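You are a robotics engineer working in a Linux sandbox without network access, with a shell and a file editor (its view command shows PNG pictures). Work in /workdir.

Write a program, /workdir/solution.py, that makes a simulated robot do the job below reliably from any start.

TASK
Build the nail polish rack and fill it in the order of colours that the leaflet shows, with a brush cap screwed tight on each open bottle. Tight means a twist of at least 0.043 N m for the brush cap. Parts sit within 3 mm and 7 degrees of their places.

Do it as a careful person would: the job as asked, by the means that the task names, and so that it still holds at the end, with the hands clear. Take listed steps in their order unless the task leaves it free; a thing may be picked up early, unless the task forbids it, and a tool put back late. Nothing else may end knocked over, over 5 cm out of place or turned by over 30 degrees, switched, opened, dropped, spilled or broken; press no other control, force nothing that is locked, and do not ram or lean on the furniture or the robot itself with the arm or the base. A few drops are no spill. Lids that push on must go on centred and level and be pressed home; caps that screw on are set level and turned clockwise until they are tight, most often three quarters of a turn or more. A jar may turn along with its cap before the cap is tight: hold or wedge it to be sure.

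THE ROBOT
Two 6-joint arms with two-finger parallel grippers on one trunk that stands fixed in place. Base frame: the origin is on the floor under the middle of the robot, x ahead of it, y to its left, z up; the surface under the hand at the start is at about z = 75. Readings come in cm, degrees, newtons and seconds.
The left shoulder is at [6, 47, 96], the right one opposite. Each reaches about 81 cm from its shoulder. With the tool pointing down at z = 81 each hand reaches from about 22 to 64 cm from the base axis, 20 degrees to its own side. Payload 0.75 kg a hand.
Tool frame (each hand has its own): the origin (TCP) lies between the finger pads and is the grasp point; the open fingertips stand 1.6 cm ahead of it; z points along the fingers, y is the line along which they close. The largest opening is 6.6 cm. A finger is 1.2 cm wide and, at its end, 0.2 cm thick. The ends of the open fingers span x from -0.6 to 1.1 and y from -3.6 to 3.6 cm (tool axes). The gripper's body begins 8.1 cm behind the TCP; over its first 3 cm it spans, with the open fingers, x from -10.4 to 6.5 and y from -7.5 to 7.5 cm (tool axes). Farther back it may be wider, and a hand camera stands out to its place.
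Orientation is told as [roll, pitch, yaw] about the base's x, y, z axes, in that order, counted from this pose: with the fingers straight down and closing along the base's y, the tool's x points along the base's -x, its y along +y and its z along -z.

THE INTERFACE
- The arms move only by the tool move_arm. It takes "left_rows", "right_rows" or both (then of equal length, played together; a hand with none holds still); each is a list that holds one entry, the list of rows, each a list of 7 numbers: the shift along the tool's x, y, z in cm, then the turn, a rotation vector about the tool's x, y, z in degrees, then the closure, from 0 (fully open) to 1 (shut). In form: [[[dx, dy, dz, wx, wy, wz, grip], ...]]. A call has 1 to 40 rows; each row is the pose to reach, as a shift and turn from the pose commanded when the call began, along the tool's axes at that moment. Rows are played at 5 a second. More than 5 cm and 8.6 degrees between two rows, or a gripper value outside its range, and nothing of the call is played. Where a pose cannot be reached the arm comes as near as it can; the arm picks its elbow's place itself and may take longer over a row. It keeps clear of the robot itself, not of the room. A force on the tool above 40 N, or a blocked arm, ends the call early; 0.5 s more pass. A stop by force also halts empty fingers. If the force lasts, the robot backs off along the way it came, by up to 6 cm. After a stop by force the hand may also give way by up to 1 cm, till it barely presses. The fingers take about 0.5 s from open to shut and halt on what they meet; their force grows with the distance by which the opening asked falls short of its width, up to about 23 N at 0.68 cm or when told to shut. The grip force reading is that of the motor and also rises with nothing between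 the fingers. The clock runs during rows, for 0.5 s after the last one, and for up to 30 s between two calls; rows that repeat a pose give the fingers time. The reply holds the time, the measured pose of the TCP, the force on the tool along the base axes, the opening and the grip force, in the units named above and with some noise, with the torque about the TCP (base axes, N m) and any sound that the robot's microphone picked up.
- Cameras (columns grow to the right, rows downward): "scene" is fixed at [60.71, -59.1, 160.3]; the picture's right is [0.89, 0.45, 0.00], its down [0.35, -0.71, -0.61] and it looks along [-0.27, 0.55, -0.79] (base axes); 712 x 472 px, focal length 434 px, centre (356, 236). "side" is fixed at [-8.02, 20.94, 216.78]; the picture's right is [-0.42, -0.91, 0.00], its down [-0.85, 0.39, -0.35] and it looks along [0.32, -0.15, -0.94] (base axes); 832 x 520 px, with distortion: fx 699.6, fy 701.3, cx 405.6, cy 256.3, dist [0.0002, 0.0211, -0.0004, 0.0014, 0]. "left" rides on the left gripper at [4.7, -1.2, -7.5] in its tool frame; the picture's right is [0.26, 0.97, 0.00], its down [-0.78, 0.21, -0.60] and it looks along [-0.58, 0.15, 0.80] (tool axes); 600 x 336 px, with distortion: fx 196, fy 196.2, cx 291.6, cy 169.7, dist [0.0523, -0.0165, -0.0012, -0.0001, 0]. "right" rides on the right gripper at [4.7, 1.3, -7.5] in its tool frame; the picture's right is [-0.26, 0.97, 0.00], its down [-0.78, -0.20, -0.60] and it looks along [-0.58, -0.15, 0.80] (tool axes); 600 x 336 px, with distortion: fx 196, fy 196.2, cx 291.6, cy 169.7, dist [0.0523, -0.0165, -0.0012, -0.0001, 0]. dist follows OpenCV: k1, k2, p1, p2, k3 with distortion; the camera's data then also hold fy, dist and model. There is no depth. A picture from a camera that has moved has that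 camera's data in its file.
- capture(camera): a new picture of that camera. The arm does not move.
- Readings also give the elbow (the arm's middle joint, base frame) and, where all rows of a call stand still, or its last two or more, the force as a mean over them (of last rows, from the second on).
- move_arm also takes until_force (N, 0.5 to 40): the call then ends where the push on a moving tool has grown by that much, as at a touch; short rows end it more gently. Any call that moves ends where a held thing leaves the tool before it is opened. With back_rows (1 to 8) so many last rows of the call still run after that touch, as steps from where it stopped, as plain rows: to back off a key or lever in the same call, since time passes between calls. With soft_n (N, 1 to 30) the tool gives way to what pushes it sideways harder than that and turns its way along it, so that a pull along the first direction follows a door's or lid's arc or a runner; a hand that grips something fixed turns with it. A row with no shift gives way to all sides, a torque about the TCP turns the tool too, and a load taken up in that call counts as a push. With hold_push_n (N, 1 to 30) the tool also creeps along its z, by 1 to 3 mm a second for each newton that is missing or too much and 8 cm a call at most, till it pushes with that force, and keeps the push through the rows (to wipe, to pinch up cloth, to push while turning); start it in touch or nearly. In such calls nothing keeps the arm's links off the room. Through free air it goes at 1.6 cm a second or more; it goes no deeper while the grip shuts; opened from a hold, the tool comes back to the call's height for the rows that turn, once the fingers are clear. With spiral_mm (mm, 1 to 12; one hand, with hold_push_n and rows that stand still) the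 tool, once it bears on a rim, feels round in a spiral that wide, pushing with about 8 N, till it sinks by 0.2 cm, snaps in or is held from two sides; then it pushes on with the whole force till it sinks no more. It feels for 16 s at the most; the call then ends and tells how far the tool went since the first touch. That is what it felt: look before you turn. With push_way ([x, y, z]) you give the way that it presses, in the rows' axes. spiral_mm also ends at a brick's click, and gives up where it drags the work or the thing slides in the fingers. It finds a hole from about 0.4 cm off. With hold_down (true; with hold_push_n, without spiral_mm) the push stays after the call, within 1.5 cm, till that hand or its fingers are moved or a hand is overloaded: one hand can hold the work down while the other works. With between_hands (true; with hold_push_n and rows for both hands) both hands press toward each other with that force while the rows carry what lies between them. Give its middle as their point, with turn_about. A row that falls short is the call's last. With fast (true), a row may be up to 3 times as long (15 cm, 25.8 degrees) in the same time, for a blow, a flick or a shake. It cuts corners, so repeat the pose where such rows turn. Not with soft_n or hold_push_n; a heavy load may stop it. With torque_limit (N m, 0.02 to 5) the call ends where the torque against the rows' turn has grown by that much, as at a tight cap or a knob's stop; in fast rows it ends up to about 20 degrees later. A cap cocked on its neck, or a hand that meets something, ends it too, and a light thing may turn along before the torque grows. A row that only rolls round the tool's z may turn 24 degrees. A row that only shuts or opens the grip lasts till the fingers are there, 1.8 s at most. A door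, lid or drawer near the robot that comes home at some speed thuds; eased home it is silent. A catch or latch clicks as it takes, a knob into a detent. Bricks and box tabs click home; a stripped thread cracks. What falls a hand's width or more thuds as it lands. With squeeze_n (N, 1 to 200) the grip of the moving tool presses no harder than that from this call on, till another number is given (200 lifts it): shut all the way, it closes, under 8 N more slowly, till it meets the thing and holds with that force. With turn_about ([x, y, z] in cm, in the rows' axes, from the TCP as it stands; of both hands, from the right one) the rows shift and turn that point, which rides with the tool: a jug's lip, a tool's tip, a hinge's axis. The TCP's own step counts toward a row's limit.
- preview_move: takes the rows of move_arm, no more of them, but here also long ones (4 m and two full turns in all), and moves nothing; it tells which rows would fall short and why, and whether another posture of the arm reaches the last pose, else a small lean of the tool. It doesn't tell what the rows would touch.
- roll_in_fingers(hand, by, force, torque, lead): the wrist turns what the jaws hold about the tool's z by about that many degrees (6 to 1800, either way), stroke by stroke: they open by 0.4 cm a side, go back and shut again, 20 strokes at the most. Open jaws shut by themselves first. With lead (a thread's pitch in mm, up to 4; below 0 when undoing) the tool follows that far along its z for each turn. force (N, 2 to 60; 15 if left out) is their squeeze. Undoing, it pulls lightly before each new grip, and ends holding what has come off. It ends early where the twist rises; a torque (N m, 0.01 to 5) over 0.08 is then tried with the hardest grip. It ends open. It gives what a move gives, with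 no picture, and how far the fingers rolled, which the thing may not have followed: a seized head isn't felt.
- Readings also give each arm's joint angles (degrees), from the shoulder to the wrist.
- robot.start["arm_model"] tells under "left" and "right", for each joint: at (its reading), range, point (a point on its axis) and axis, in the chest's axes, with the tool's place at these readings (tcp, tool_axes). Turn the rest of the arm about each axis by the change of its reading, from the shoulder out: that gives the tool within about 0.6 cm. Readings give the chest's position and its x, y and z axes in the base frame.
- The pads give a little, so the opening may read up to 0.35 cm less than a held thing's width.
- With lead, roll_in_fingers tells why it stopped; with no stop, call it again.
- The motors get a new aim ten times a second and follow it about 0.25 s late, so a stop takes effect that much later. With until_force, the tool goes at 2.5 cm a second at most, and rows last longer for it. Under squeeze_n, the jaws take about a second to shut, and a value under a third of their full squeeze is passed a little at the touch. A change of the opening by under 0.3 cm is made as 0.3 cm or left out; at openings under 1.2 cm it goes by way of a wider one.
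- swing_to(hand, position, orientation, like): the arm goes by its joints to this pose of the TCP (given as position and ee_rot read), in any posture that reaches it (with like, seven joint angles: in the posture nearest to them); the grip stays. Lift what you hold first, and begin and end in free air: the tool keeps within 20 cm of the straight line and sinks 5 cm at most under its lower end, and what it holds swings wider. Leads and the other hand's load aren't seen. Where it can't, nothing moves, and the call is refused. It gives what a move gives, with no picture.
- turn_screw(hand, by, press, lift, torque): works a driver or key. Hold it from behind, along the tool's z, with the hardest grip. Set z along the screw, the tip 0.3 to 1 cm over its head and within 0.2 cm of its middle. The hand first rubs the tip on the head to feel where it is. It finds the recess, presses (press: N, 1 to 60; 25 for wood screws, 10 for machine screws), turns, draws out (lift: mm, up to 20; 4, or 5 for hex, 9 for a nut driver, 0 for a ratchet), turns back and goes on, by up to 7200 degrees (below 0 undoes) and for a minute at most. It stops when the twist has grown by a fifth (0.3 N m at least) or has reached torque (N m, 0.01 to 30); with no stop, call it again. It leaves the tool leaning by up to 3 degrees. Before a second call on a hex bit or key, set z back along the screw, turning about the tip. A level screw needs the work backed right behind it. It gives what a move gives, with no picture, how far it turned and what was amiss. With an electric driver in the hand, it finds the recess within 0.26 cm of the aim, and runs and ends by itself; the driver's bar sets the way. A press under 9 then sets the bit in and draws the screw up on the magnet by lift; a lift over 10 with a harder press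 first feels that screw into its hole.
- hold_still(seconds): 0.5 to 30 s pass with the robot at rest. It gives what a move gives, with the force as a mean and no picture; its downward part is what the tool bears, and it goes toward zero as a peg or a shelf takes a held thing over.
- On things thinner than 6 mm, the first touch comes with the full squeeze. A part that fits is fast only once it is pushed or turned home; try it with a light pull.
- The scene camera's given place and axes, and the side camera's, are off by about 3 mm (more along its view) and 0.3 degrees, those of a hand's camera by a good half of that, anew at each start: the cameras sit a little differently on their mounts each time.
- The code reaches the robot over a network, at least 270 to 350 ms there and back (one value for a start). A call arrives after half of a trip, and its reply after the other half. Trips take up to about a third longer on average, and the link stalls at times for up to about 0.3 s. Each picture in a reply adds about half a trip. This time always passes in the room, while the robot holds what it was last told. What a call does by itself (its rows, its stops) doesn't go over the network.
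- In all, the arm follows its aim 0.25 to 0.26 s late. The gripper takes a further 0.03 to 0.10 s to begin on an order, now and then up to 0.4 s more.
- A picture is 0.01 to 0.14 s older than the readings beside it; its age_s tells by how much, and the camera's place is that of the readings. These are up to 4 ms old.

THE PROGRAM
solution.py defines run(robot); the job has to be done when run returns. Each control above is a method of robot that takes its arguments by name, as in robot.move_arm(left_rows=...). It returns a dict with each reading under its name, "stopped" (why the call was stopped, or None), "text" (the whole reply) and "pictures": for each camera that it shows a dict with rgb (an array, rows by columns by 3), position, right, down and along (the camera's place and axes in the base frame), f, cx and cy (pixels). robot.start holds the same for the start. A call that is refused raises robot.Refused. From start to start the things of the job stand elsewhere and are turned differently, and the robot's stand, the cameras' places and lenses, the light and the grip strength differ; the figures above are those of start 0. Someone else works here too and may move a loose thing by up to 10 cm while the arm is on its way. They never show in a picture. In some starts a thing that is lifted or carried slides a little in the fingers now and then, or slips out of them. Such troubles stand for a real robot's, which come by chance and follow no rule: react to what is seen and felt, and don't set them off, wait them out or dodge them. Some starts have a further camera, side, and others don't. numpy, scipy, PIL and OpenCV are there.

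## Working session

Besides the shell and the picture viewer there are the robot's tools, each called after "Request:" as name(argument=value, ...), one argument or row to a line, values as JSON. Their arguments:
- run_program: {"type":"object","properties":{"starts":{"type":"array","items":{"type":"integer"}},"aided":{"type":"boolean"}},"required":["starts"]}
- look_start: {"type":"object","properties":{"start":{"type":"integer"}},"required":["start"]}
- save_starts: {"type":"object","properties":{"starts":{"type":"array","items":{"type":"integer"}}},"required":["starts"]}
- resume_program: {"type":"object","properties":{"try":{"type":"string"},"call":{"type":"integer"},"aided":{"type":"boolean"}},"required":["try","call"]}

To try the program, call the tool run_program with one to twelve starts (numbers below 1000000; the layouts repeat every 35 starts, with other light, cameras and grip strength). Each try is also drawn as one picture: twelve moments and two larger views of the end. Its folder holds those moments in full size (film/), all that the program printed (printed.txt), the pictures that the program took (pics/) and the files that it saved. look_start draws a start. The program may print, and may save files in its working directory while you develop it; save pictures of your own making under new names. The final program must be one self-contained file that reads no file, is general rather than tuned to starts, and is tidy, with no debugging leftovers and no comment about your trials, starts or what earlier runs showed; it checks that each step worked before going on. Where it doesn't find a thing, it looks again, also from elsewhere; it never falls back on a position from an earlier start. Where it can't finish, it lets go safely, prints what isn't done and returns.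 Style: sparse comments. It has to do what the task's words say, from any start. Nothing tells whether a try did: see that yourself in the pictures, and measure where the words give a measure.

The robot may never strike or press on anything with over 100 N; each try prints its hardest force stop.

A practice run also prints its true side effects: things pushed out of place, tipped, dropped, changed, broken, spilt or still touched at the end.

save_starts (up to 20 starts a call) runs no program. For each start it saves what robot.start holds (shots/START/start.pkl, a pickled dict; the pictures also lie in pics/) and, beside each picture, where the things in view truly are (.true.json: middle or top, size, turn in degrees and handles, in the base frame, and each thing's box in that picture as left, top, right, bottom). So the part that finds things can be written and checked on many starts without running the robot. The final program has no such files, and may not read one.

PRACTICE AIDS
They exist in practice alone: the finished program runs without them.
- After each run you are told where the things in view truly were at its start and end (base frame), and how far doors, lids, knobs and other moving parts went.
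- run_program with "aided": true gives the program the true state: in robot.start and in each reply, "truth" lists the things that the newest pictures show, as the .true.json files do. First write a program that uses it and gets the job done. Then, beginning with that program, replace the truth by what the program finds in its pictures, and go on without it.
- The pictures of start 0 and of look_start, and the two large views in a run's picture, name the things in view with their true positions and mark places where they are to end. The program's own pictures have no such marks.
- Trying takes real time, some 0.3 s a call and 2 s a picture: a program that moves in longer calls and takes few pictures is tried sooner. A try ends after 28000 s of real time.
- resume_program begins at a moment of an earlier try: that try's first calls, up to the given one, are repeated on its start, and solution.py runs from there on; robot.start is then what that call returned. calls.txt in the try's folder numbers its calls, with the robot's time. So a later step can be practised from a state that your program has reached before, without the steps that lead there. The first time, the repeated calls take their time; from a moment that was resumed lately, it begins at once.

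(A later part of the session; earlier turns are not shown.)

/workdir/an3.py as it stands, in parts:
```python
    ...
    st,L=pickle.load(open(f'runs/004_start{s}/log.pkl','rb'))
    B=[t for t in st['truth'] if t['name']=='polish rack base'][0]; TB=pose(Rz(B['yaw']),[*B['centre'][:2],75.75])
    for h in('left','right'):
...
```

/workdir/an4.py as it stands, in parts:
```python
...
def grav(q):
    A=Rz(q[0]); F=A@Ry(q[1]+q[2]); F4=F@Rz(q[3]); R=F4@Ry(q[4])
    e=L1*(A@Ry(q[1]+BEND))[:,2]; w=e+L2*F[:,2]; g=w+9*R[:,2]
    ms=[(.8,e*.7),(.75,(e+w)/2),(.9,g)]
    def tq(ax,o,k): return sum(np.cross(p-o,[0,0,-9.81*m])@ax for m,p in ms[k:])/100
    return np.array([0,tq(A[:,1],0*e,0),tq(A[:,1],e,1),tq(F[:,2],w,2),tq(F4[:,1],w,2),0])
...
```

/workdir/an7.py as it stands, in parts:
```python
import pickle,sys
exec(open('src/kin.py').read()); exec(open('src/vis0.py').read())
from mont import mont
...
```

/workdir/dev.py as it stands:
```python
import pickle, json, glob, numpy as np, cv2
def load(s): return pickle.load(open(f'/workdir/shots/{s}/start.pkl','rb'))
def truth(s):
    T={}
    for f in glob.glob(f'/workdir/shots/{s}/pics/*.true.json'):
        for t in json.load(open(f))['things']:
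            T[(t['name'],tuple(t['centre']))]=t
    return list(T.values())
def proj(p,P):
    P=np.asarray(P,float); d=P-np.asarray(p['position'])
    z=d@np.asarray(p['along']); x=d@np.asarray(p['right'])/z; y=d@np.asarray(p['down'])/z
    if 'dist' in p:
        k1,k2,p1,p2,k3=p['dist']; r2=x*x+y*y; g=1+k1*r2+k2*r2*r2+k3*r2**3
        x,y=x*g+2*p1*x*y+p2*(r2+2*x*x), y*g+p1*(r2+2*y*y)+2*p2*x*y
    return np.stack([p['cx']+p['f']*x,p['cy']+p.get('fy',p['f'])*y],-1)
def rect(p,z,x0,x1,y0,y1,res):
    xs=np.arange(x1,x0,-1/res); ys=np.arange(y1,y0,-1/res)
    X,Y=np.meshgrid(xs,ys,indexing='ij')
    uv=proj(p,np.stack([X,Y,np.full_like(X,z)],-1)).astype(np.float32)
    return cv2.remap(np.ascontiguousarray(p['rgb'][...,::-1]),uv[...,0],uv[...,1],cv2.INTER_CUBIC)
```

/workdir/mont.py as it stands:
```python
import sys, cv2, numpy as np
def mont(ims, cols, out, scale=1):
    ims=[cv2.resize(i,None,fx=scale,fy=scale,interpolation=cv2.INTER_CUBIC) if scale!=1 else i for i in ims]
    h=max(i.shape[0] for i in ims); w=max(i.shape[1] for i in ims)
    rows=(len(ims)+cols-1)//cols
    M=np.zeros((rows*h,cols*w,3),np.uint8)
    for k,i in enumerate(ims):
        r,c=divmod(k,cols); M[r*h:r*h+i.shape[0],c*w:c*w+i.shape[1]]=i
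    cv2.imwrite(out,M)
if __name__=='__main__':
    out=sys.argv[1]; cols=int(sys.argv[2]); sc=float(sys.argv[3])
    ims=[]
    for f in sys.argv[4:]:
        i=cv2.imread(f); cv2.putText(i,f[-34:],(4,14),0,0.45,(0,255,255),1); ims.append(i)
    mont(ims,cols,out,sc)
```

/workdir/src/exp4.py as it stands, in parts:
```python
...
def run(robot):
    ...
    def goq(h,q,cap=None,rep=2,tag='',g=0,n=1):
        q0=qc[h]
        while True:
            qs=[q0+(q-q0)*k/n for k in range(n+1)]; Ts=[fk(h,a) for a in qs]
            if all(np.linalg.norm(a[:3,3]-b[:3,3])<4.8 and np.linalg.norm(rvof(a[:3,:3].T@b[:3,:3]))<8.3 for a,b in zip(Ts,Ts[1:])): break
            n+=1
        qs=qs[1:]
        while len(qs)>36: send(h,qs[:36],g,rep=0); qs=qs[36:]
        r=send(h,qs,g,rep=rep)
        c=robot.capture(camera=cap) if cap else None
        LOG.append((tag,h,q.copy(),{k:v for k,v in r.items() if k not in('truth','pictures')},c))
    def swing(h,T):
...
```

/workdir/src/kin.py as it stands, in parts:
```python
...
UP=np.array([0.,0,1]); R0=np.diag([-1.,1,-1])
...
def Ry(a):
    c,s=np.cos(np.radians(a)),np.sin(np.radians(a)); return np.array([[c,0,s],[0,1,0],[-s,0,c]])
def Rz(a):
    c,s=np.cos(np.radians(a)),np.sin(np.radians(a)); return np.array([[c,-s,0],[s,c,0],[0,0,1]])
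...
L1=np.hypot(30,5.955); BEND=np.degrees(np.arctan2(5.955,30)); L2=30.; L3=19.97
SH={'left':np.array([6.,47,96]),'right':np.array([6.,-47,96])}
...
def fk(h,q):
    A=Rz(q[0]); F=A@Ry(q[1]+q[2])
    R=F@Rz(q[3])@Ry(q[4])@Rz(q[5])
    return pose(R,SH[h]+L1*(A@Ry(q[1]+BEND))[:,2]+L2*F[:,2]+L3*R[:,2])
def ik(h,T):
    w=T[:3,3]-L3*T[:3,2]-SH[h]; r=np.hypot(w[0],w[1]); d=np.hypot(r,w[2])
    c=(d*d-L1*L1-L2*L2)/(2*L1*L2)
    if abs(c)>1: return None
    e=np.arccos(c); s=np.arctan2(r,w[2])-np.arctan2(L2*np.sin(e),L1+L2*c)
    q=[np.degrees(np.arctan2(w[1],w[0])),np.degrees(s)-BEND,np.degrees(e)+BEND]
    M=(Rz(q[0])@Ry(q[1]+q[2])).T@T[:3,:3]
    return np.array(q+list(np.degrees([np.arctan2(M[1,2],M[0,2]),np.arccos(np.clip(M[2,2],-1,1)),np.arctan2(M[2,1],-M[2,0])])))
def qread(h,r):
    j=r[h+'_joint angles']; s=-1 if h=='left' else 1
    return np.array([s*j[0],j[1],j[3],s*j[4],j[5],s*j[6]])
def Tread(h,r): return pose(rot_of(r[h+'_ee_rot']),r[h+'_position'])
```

View /workdir/v/a.png

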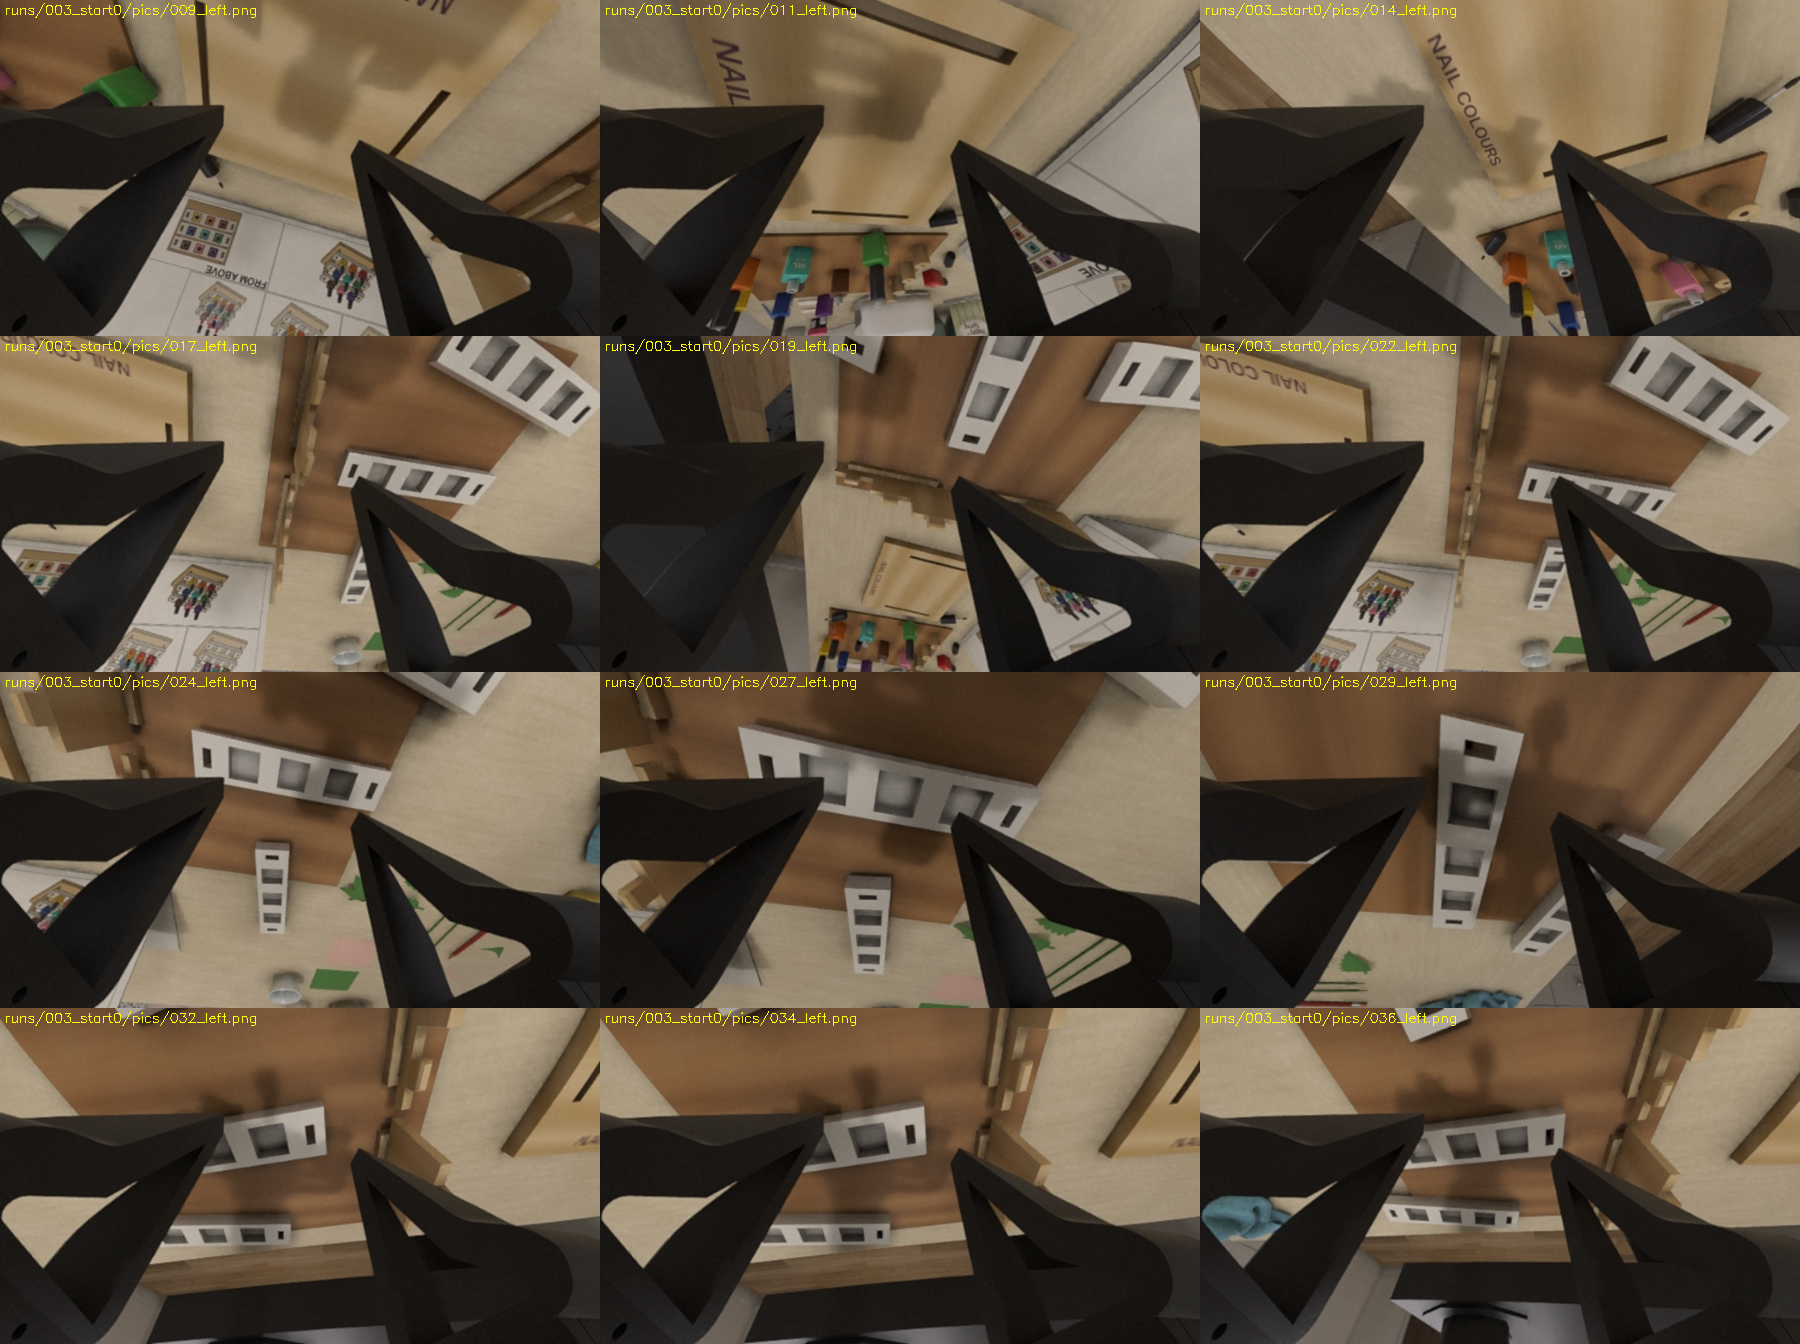

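```bash
cd /workdir && cat > ov.py <<'E'
from dev import *
from mont import mont
import sys
exec(open('src/kin.py').read())
ims=[]
for s in range(35):
    st=load(s); B=[t for t in truth(s) if t['name']=='polish rack base'][0]
    e=max(np.abs(fk(h,qread(h,st))[:3,3]-Tread(h,st)[:3,3]).max() for h in SH)
    best=None
    a=rect(st['pictures']['side'],75.6,12,78,-50,50,3.1); b=rect(st['pictures']['scene'],75.6,12,78,-50,50,3.1)
    im=np.where((a.mean(2)<75)[...,None]&(b.mean(2)>a.mean(2))[...,None],b,a)
    for y in(47,-47): cv2.circle(im,(int((50-y)*3.1),int((78-6)*3.1)),int(58*3.1),(255,255,0),1)
    cv2.putText(im,'%d yaw %d'%(s,B['yaw']),(4,14),0,.5,(0,0,255),2); ims.append(im)
    print(s,B['centre'][:2],B['yaw'],'%.2f'%e,end=' | ')
mont(ims,6,'v/a.png')
E
python3 ov.py
```

```text
0 [45.8, 4.4] -94.0 0.03 | 1 [36.6, 0.1] 94.0 0.03 | 2 [45.3, -2.7] -91.0 0.05 | 3 [45.5, -0.8] -98.0 0.04 | 4 [38.7, -10.8] 96.0 0.05 | 5 [35.8, -3.4] -90.0 0.03 | 6 [47.0, -2.4] -97.0 0.02 | 7 [40.2, -1.7] -87.0 0.07 | 8 [34.4, -6.1] -97.0 0.05 | 9 [46.3, 0.5] -74.0 0.04 | 10 [40.1, -8.3] -91.0 0.02 | 11 [48.7, 9.6] 179.0 0.06 | 12 [36.5, 1.1] 119.0 0.07 | 13 [53.2, 6.1] -109.0 0.04 | 14 [49.8, 2.8] -102.0 0.04 | 15 [44.2, 8.2] -83.0 0.05 | 16 [50.0, 2.4] -88.0 0.04 | 17 [46.1, 4.2] -95.0 0.07 | 18 [42.6, 13.4] 94.0 0.03 | 19 [42.7, 6.5] -87.0 0.03 | 20 [43.7, -6.2] -91.0 0.04 | 21 [37.5, 4.9] -74.0 0.02 | 22 [44.6, -1.2] -4.0 0.03 | 23 [42.1, 7.0] -3.0 0.04 | 24 [48.5, 8.7] -102.0 0.04 | 25 [44.5, -3.7] -98.0 0.05 | 26 [47.9, -9.2] -101.0 0.04 | 27 [47.3, 12.2] -75.0 0.06 | 28 [43.8, -5.3] -92.0 0.03 | 29 [44.0, 4.4] -88.0 0.05 | 30 [43.1, -2.8] 2.0 0.02 | 31 [45.1, -2.4] -84.0 0.03 | 32 [39.4, 1.1] -117.0 0.05 | 33 [38.2, 11.6] -93.0 0.04 | 34 [42.7, 4.7] 177.0 0.06 | 
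```

View /workdir/v/a.png

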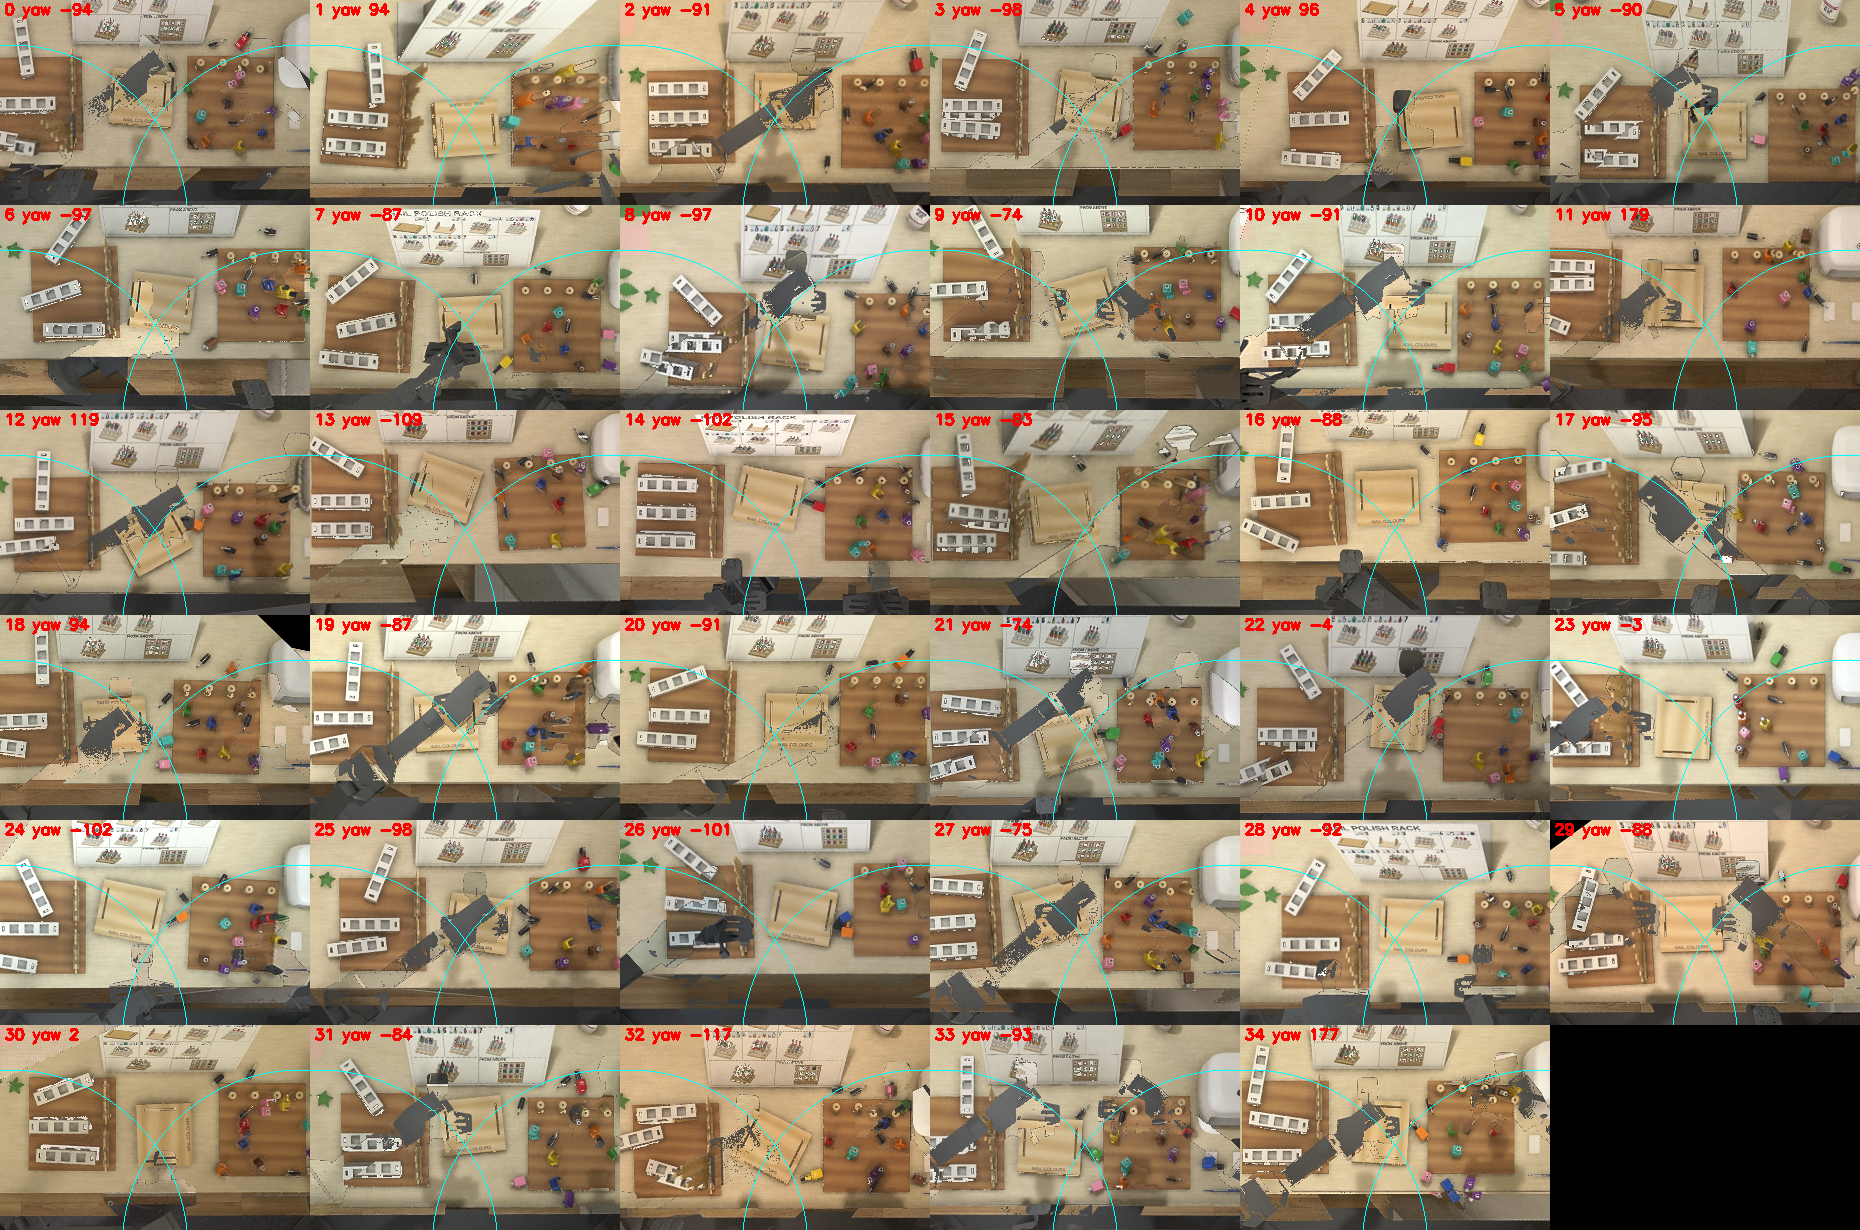

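```bash
cd /workdir && cat > an8.py <<'E'
import pickle,sys
exec(open('src/kin.py').read())
np.set_printoptions(precision=3,suppress=True,linewidth=170)
exec(open('an4.py').read().split('def grav')[1].split('def solve')[0].join(['def grav','']))
def axes(h,q):
    A=Rz(q[0]); F=A@Ry(q[1]+q[2]); F4=F@Rz(q[3]); R=F4@Ry(q[4])
    e=SH[h]+L1*(A@Ry(q[1]+BEND))[:,2]; w=e+L2*F[:,2]
    return np.array([UP,A[:,1],A[:,1],F[:,2],F4[:,1],R[:,2]]),np.array([SH[h],SH[h],e,w,w,w])
for f in ['runs/004_start0','runs/004_start5','runs/004_start22','runs/005_start26']:
    L=pickle.load(open(f+'/log.pkl','rb')); L=L[1] if isinstance(L,tuple) else L
    for h in SH:
        E=[];Tq=[];G=[]
        for tag,hh,q,r,c in L:
            if hh!=h or r is None or h+'_position' not in r: continue
            T=Tread(h,r); qm=ik(h,T)
            if qm is None or q is None or np.shape(q)!=(6,): continue
            a,o=axes(h,qm); F=np.array(r.get(h+'_mean force',r[h+'_ft_force'])); M=np.array(r[h+'_wrist_torque'])
            Tq.append(np.einsum('ij,ij->i',a,np.cross((T[:3,3]-o)/100,F)+M)); E.append(qm-q); G.append(grav(qm))
        if len(E)<10: continue
        E,Tq,G=map(np.array,(E,Tq,G)); print(f,h,len(E))
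        for j in range(6):
            X=np.c_[Tq[:,j],G[:,j],np.ones(len(E))]; c=np.linalg.lstsq(X,E[:,j],rcond=None)[0]
            print('   ',j,c,'sd e %.3f res %.3f'%(E[:,j].std(),(E[:,j]-X@c).std()),'tq range',np.percentile(Tq[:,j],[5,95]))
E
python3 an8.py
```

```text
runs/004_start0 left 48
    0 [ 0.496  0.    -0.017] sd e 0.215 res 0.179 tq range [-0.359  0.346]
    1 [ 0.215 -0.475  5.027] sd e 0.944 res 0.823 tq range [-1.38   2.571]
    2 [ 0.108 -0.088  0.69 ] sd e 0.465 res 0.339 tq range [-4.071  4.41 ]
    3 [0.488 2.254 0.001] sd e 0.253 res 0.221 tq range [-0.191  0.213]
    4 [-0.031  1.344  0.006] sd e 0.341 res 0.307 tq range [-2.804  3.106]
    5 [ 2.369  0.    -0.053] sd e 0.285 res 0.268 tq range [-0.056  0.071]
runs/004_start0 right 48
    0 [0.248 0.    0.058] sd e 0.221 res 0.204 tq range [-0.515  0.476]
    1 [-0.017 -0.088  1.949] sd e 0.844 res 0.838 tq range [-1.678  2.51 ]
    2 [ 0.116  1.195 -4.036] sd e 0.508 res 0.308 tq range [-3.918  4.423]
    3 [ 0.485  2.277 -0.057] sd e 0.196 res 0.112 tq range [-0.256  0.2  ]
    4 [-0.044  0.478 -0.043] sd e 0.348 res 0.335 tq range [-2.657  3.12 ]
    5 [ 1.068  0.    -0.005] sd e 0.196 res 0.191 tq range [-0.06   0.062]
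runs/004_start5 left 48
    0 [0.194 0.    0.007] sd e 0.158 res 0.150 tq range [-0.461  0.309]
    1 [ 0.132 -0.236  2.937] sd e 0.608 res 0.569 tq range [-1.184  2.165]
    2 [ 0.104 -0.199  1.078] sd e 0.434 res 0.346 tq range [-3.454  3.946]
    3 [ 0.922  2.166 -0.006] sd e 0.226 res 0.178 tq range [-0.222  0.149]
    4 [0.003 1.076 0.084] sd e 0.365 res 0.347 tq range [-2.456  2.851]
    5 [ 1.69  0.   -0.05] sd e 0.219 res 0.207 tq range [-0.067  0.075]
runs/004_start5 right 48
    0 [ 0.281  0.    -0.014] sd e 0.186 res 0.170 tq range [-0.323  0.385]
    1 [ 0.129 -0.271  3.32 ] sd e 0.804 res 0.752 tq range [-1.053  2.74 ]
    2 [ 0.127 -0.166  0.921] sd e 0.452 res 0.272 tq range [-4.261  4.389]
    3 [ 0.385  2.035 -0.008] sd e 0.200 res 0.174 tq range [-0.209  0.233]
    4 [0.002 0.77  0.014] sd e 0.263 res 0.255 tq range [-2.949  2.782]
    5 [ 3.229  0.    -0.011] sd e 0.248 res 0.212 tq range [-0.05   0.071]
runs/004_start22 left 48
    0 [ 0.268  0.    -0.008] sd e 0.163 res 0.145 tq range [-0.531  0.357]
    1 [-0.026 -0.324  3.911] sd e 0.885 res 0.824 tq range [-0.979  2.402]
    2 [ 0.108 -0.314  1.559] sd e 0.477 res 0.333 tq range [-4.624  4.919]
    3 [ 0.649  2.203 -0.001] sd e 0.239 res 0.197 tq range [-0.221  0.235]
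    4 [ 0.     0.843 -0.07 ] sd e 0.310 res 0.294 tq range [-3.336  4.005]
    5 [ 2.861  0.    -0.024] sd e 0.278 res 0.235 tq range [-0.087  0.073]
runs/004_start22 right 48
    0 [ 0.223  0.    -0.021] sd e 0.171 res 0.159 tq range [-0.321  0.531]
    1 [ 0.32  -0.419  4.113] sd e 0.915 res 0.779 tq range [-1.804  2.913]
    2 [ 0.106 -0.353  1.61 ] sd e 0.434 res 0.314 tq range [-3.933  5.478]
    3 [ 0.406  2.623 -0.007] sd e 0.219 res 0.152 tq range [-0.24   0.259]
    4 [ 0.004  0.915 -0.069] sd e 0.272 res 0.260 tq range [-2.545  4.094]
    5 [ 0.637  0.    -0.028] sd e 0.244 res 0.243 tq range [-0.057  0.058]
runs/005_start26 left 81
    0 [ 0.131  0.    -0.067] sd e 0.148 res 0.140 tq range [-0.749  0.437]
    1 [0.198 0.091 0.341] sd e 1.150 res 1.042 tq range [-2.87   3.615]
    2 [0.02  0.052 0.408] sd e 0.635 res 0.632 tq range [-4.963  4.981]
    3 [ 0.431 -4.426 -0.04 ] sd e 0.206 res 0.197 tq range [-0.332  0.166]
    4 [ 0.008  0.618 -0.132] sd e 0.413 res 0.393 tq range [-4.774  4.135]
    5 [ 1.82  0.   -0.06] sd e 0.275 res 0.266 tq range [-0.067  0.059]
runs/005_start26 right 81
    0 [0.212 0.    0.02 ] sd e 0.158 res 0.148 tq range [-0.41   0.352]
    1 [0.567 0.025 0.531] sd e 1.013 res 0.487 tq range [-1.612  2.721]
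    2 [ 0.152  0.249 -0.477] sd e 0.364 res 0.243 tq range [-2.544  3.294]
    3 [ 0.394  0.086 -0.001] sd e 0.169 res 0.157 tq range [-0.255  0.207]
    4 [-0.066  0.416  0.039] sd e 0.223 res 0.204 tq range [-1.258  1.848]
    5 [2.839 0.    0.021] sd e 0.254 res 0.223 tq range [-0.07   0.055]
```

```bash
mkdir -p /workdir/old /workdir/code && cd /workdir && mv an?.py cal.pkl old/ && cat > code/a_math.py <<'E'
"""Builds the nail polish rack, fills it as the leaflet shows and screws the brush caps on.

Lengths are in cm and angles in degrees. Poses are 4 x 4 matrices.
"""
import itertools

import cv2
import numpy as np

cv2.setNumThreads(1)

EX, EY, UP = np.eye(3)
RAD = np.pi / 180
FINGERS_DOWN = np.diag([-1.0, 1.0, -1.0])


class Failed(Exception):
    """A step did not work out."""


# ---------------------------------------------------------------- poses

def unit(v):
    return v / (np.linalg.norm(v, axis=-1, keepdims=True) + 1e-12)


def norm(v):
    return float(np.linalg.norm(v))


def dots(a, b):
    return np.einsum('...i,...i->...', a, b)


def cross(a, b):
    a, b = np.asarray(a), np.asarray(b)
    return a[..., [1, 2, 0]] * b[..., [2, 0, 1]] - a[..., [2, 0, 1]] * b[..., [1, 2, 0]]


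def angle(a, b):
    return float(np.arccos(np.clip(unit(a) @ unit(b), -1, 1)) / RAD)


def wrap(a, period=360):
    return (a + period / 2) % period - period / 2


def turn(v):
    return cv2.Rodrigues(np.asarray(v, float) * RAD)[0]


def turn_of(R):
    return cv2.Rodrigues(np.ascontiguousarray(R))[0].ravel() / RAD


def rx(a):
    return turn([a, 0, 0])


def ry(a):
    return turn([0, a, 0])


def rz(a):
    return turn([0, 0, a])


def pose(R=None, p=(0, 0, 0)):
    T = np.eye(4)
    if R is not None:
        T[:3, :3] = R
    T[:3, 3] = p
    return T


def shift(*p):
    return pose(None, p if len(p) == 3 else p[0])


def flat(x, y, z, yaw):
    return pose(rz(yaw), (x, y, z))


def yaw_of(T):
    return float(np.arctan2(T[1, 0], T[0, 0]) / RAD)


def inv(T):
    return pose(T[:3, :3].T, -T[:3, :3].T @ T[:3, 3])


def apply(T, points):
    return np.asarray(points) @ T[:3, :3].T + T[:3, 3]


def twist(x):
    return pose(turn(x[3:]), x[:3])


def untwist(T):
    return np.r_[T[:3, 3], turn_of(T[:3, :3])]


def gap(A, B):
    """Distance and angle between two poses."""
    d = untwist(inv(A) @ B)
    return norm(d[:3]), norm(d[3:])


def between(A, B, share):
    return A @ twist(share * untwist(inv(A) @ B))


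def adjoint(T):
    A = np.zeros((6, 6))
    A[:3, :3] = A[3:, 3:] = T[:3, :3]
    A[:3, 3:] = cross(T[:3, 3], T[:3, :3].T).T * RAD
    return A


def frame(z, x):
    """Rotation with its z axis along z and its x axis as near to x as can be."""
    z = unit(np.asarray(z, float))
    y = unit(cross(z, x))
    return np.array([cross(y, z), y, z]).T


def heading(a):
    return np.array([np.cos(a * RAD), np.sin(a * RAD), 0.0])


# ---------------------------------------------------------------- arm kinematics

UPPER_ARM, FOREARM, HAND, BEND = 30.585, 30.0, 19.97, 11.227
SHOULDER = {'left': np.array([6.0, 47, 96]), 'right': np.array([6.0, -47, 96])}
JOINT_LOW = np.array([-170, -95, BEND + 18, -130, 10, -168])
JOINT_HIGH = np.array([170, 66, 165, 130, 121, 168])


def links(q):
    """Tool pose, joint axes and points on these axes, all from the shoulder."""
    A = rz(q[0])
    F = A @ ry(q[1] + q[2])
    rolled = F @ rz(q[3])
    R = rolled @ ry(q[4]) @ rz(q[5])
    elbow = UPPER_ARM * (A @ ry(q[1] + BEND))[:, 2]
    wrist = elbow + FOREARM * F[:, 2]
    axes = np.array([UP, A[:, 1], A[:, 1], F[:, 2], rolled[:, 1], R[:, 2]])
    return pose(R, wrist + HAND * R[:, 2]), axes, np.array([0 * UP, 0 * UP, elbow, wrist, wrist, wrist])


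def forward(q):
    return links(q)[0]


def inverse(T):
    w = T[:3, 3] - HAND * T[:3, 2]
    c = (w @ w - UPPER_ARM ** 2 - FOREARM ** 2) / (2 * UPPER_ARM * FOREARM)
    if abs(c) > 1:
        return None
    bend = np.arccos(c)
    lean = np.arctan2(np.hypot(w[0], w[1]), w[2]) - np.arctan2(FOREARM * np.sin(bend), UPPER_ARM + FOREARM * c)
    waist = np.arctan2(w[1], w[0])
    M = (rz(waist / RAD) @ ry((lean + bend) / RAD)).T @ T[:3, :3]
    q = [waist, lean - BEND * RAD, bend + BEND * RAD, np.arctan2(M[1, 2], M[0, 2]),
         np.arccos(min(1.0, max(-1.0, M[2, 2]))), np.arctan2(M[2, 1], -M[2, 0])]
    return np.array(q) / RAD


def weight_torques(q):
    """Rough torque (N m) that the arm's own weight puts on each joint."""
    T, axes, points = links(q)
    elbow, wrist = points[2], points[3]
    centres = np.array([0.7 * elbow, (elbow + wrist) / 2, wrist + 9 * T[:3, 2]])
    masses = np.array([[0, 0, 0], [0.8, 0.75, 0.9], [0, 0.75, 0.9], [0, 0, 0.9], [0, 0, 0.9], [0, 0, 0]])
    levers = (masses[:, :, None] * (centres - points[:, None])).sum(1)
    return dots(cross(levers, -0.0981 * UP), axes)
E
cat > old/fing0.py <<'E'
import pickle,numpy as np,cv2
from mont import mont
from dev import load
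L=pickle.load(open('runs/005_start0/log.pkl','rb')); L=L[1] if isinstance(L,tuple) else L
print([(l[0],l[1],l[3].get(l[1]+'_grip_width')) for l in L if l[4]][:24])
ims=[l[4]['pictures']['right']['rgb'][...,::-1] for l in L if l[4] and l[1]=='right'][:10]
g=lambda i:np.clip(255*(i/255.)**.55,0,255).astype(np.uint8)
mont([g(ims[k]) for k in (0,2,4,5)],2,'v/a.png',1.6)
E
PYTHONPATH=. python3 old/fing0.py
```

```text
Traceback (most recent call last):
  File "/workdir/old/fing0.py", line 1, in <module>
    import pickle,numpy as np,cv2
ModuleNotFoundError: No module named 'cv2'
```

View /workdir/v/a.png

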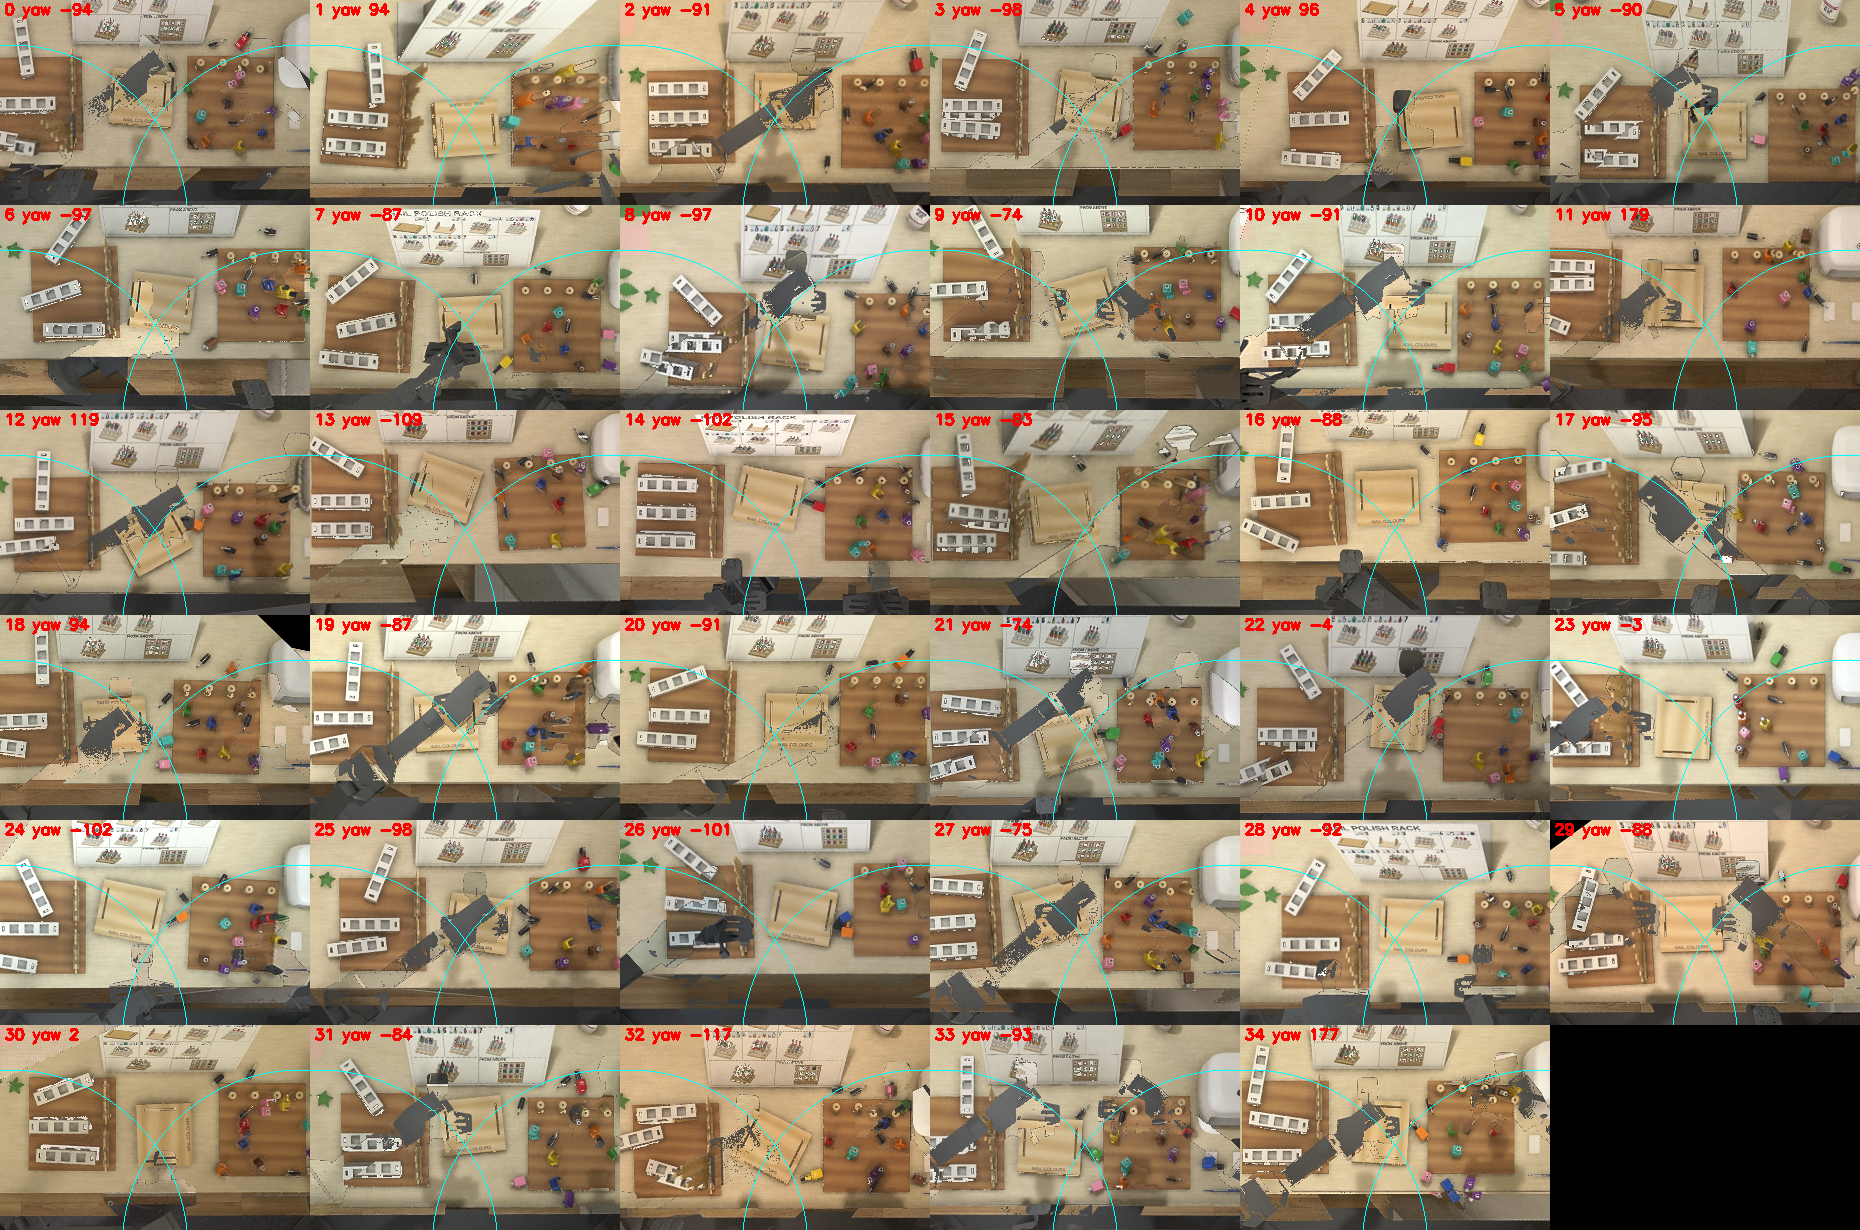

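```bash
cd /workdir && mv code parts && cp old/fing0.py t.py && python3 t.py
```

```text
[('fing', 'left', 6.6), ('fing', 'left', 5.3), ('fing', 'left', 4.01), ('fing', 'left', 3.3), ('fing', 'left', 2.58), ('fing', 'left', 2.01), ('fing', 'left', 1.29), ('fing', 'left', 0.61), ('fing', 'left', 0.0), ('fing', 'left', 6.56), ('fing', 'right', 6.6), ('fing', 'right', 5.3), ('fing', 'right', 4.01), ('fing', 'right', 3.3), ('fing', 'right', 2.58), ('fing', 'right', 2.01), ('fing', 'right', 1.29), ('fing', 'right', 0.61), ('fing', 'right', 0.0), ('fing', 'right', 6.56), ('leaf', 'left', 6.56), ('leaf', 'left', 6.56), ('leaf', 'left', 6.56), ('grip', 'left', 6.56)]
```

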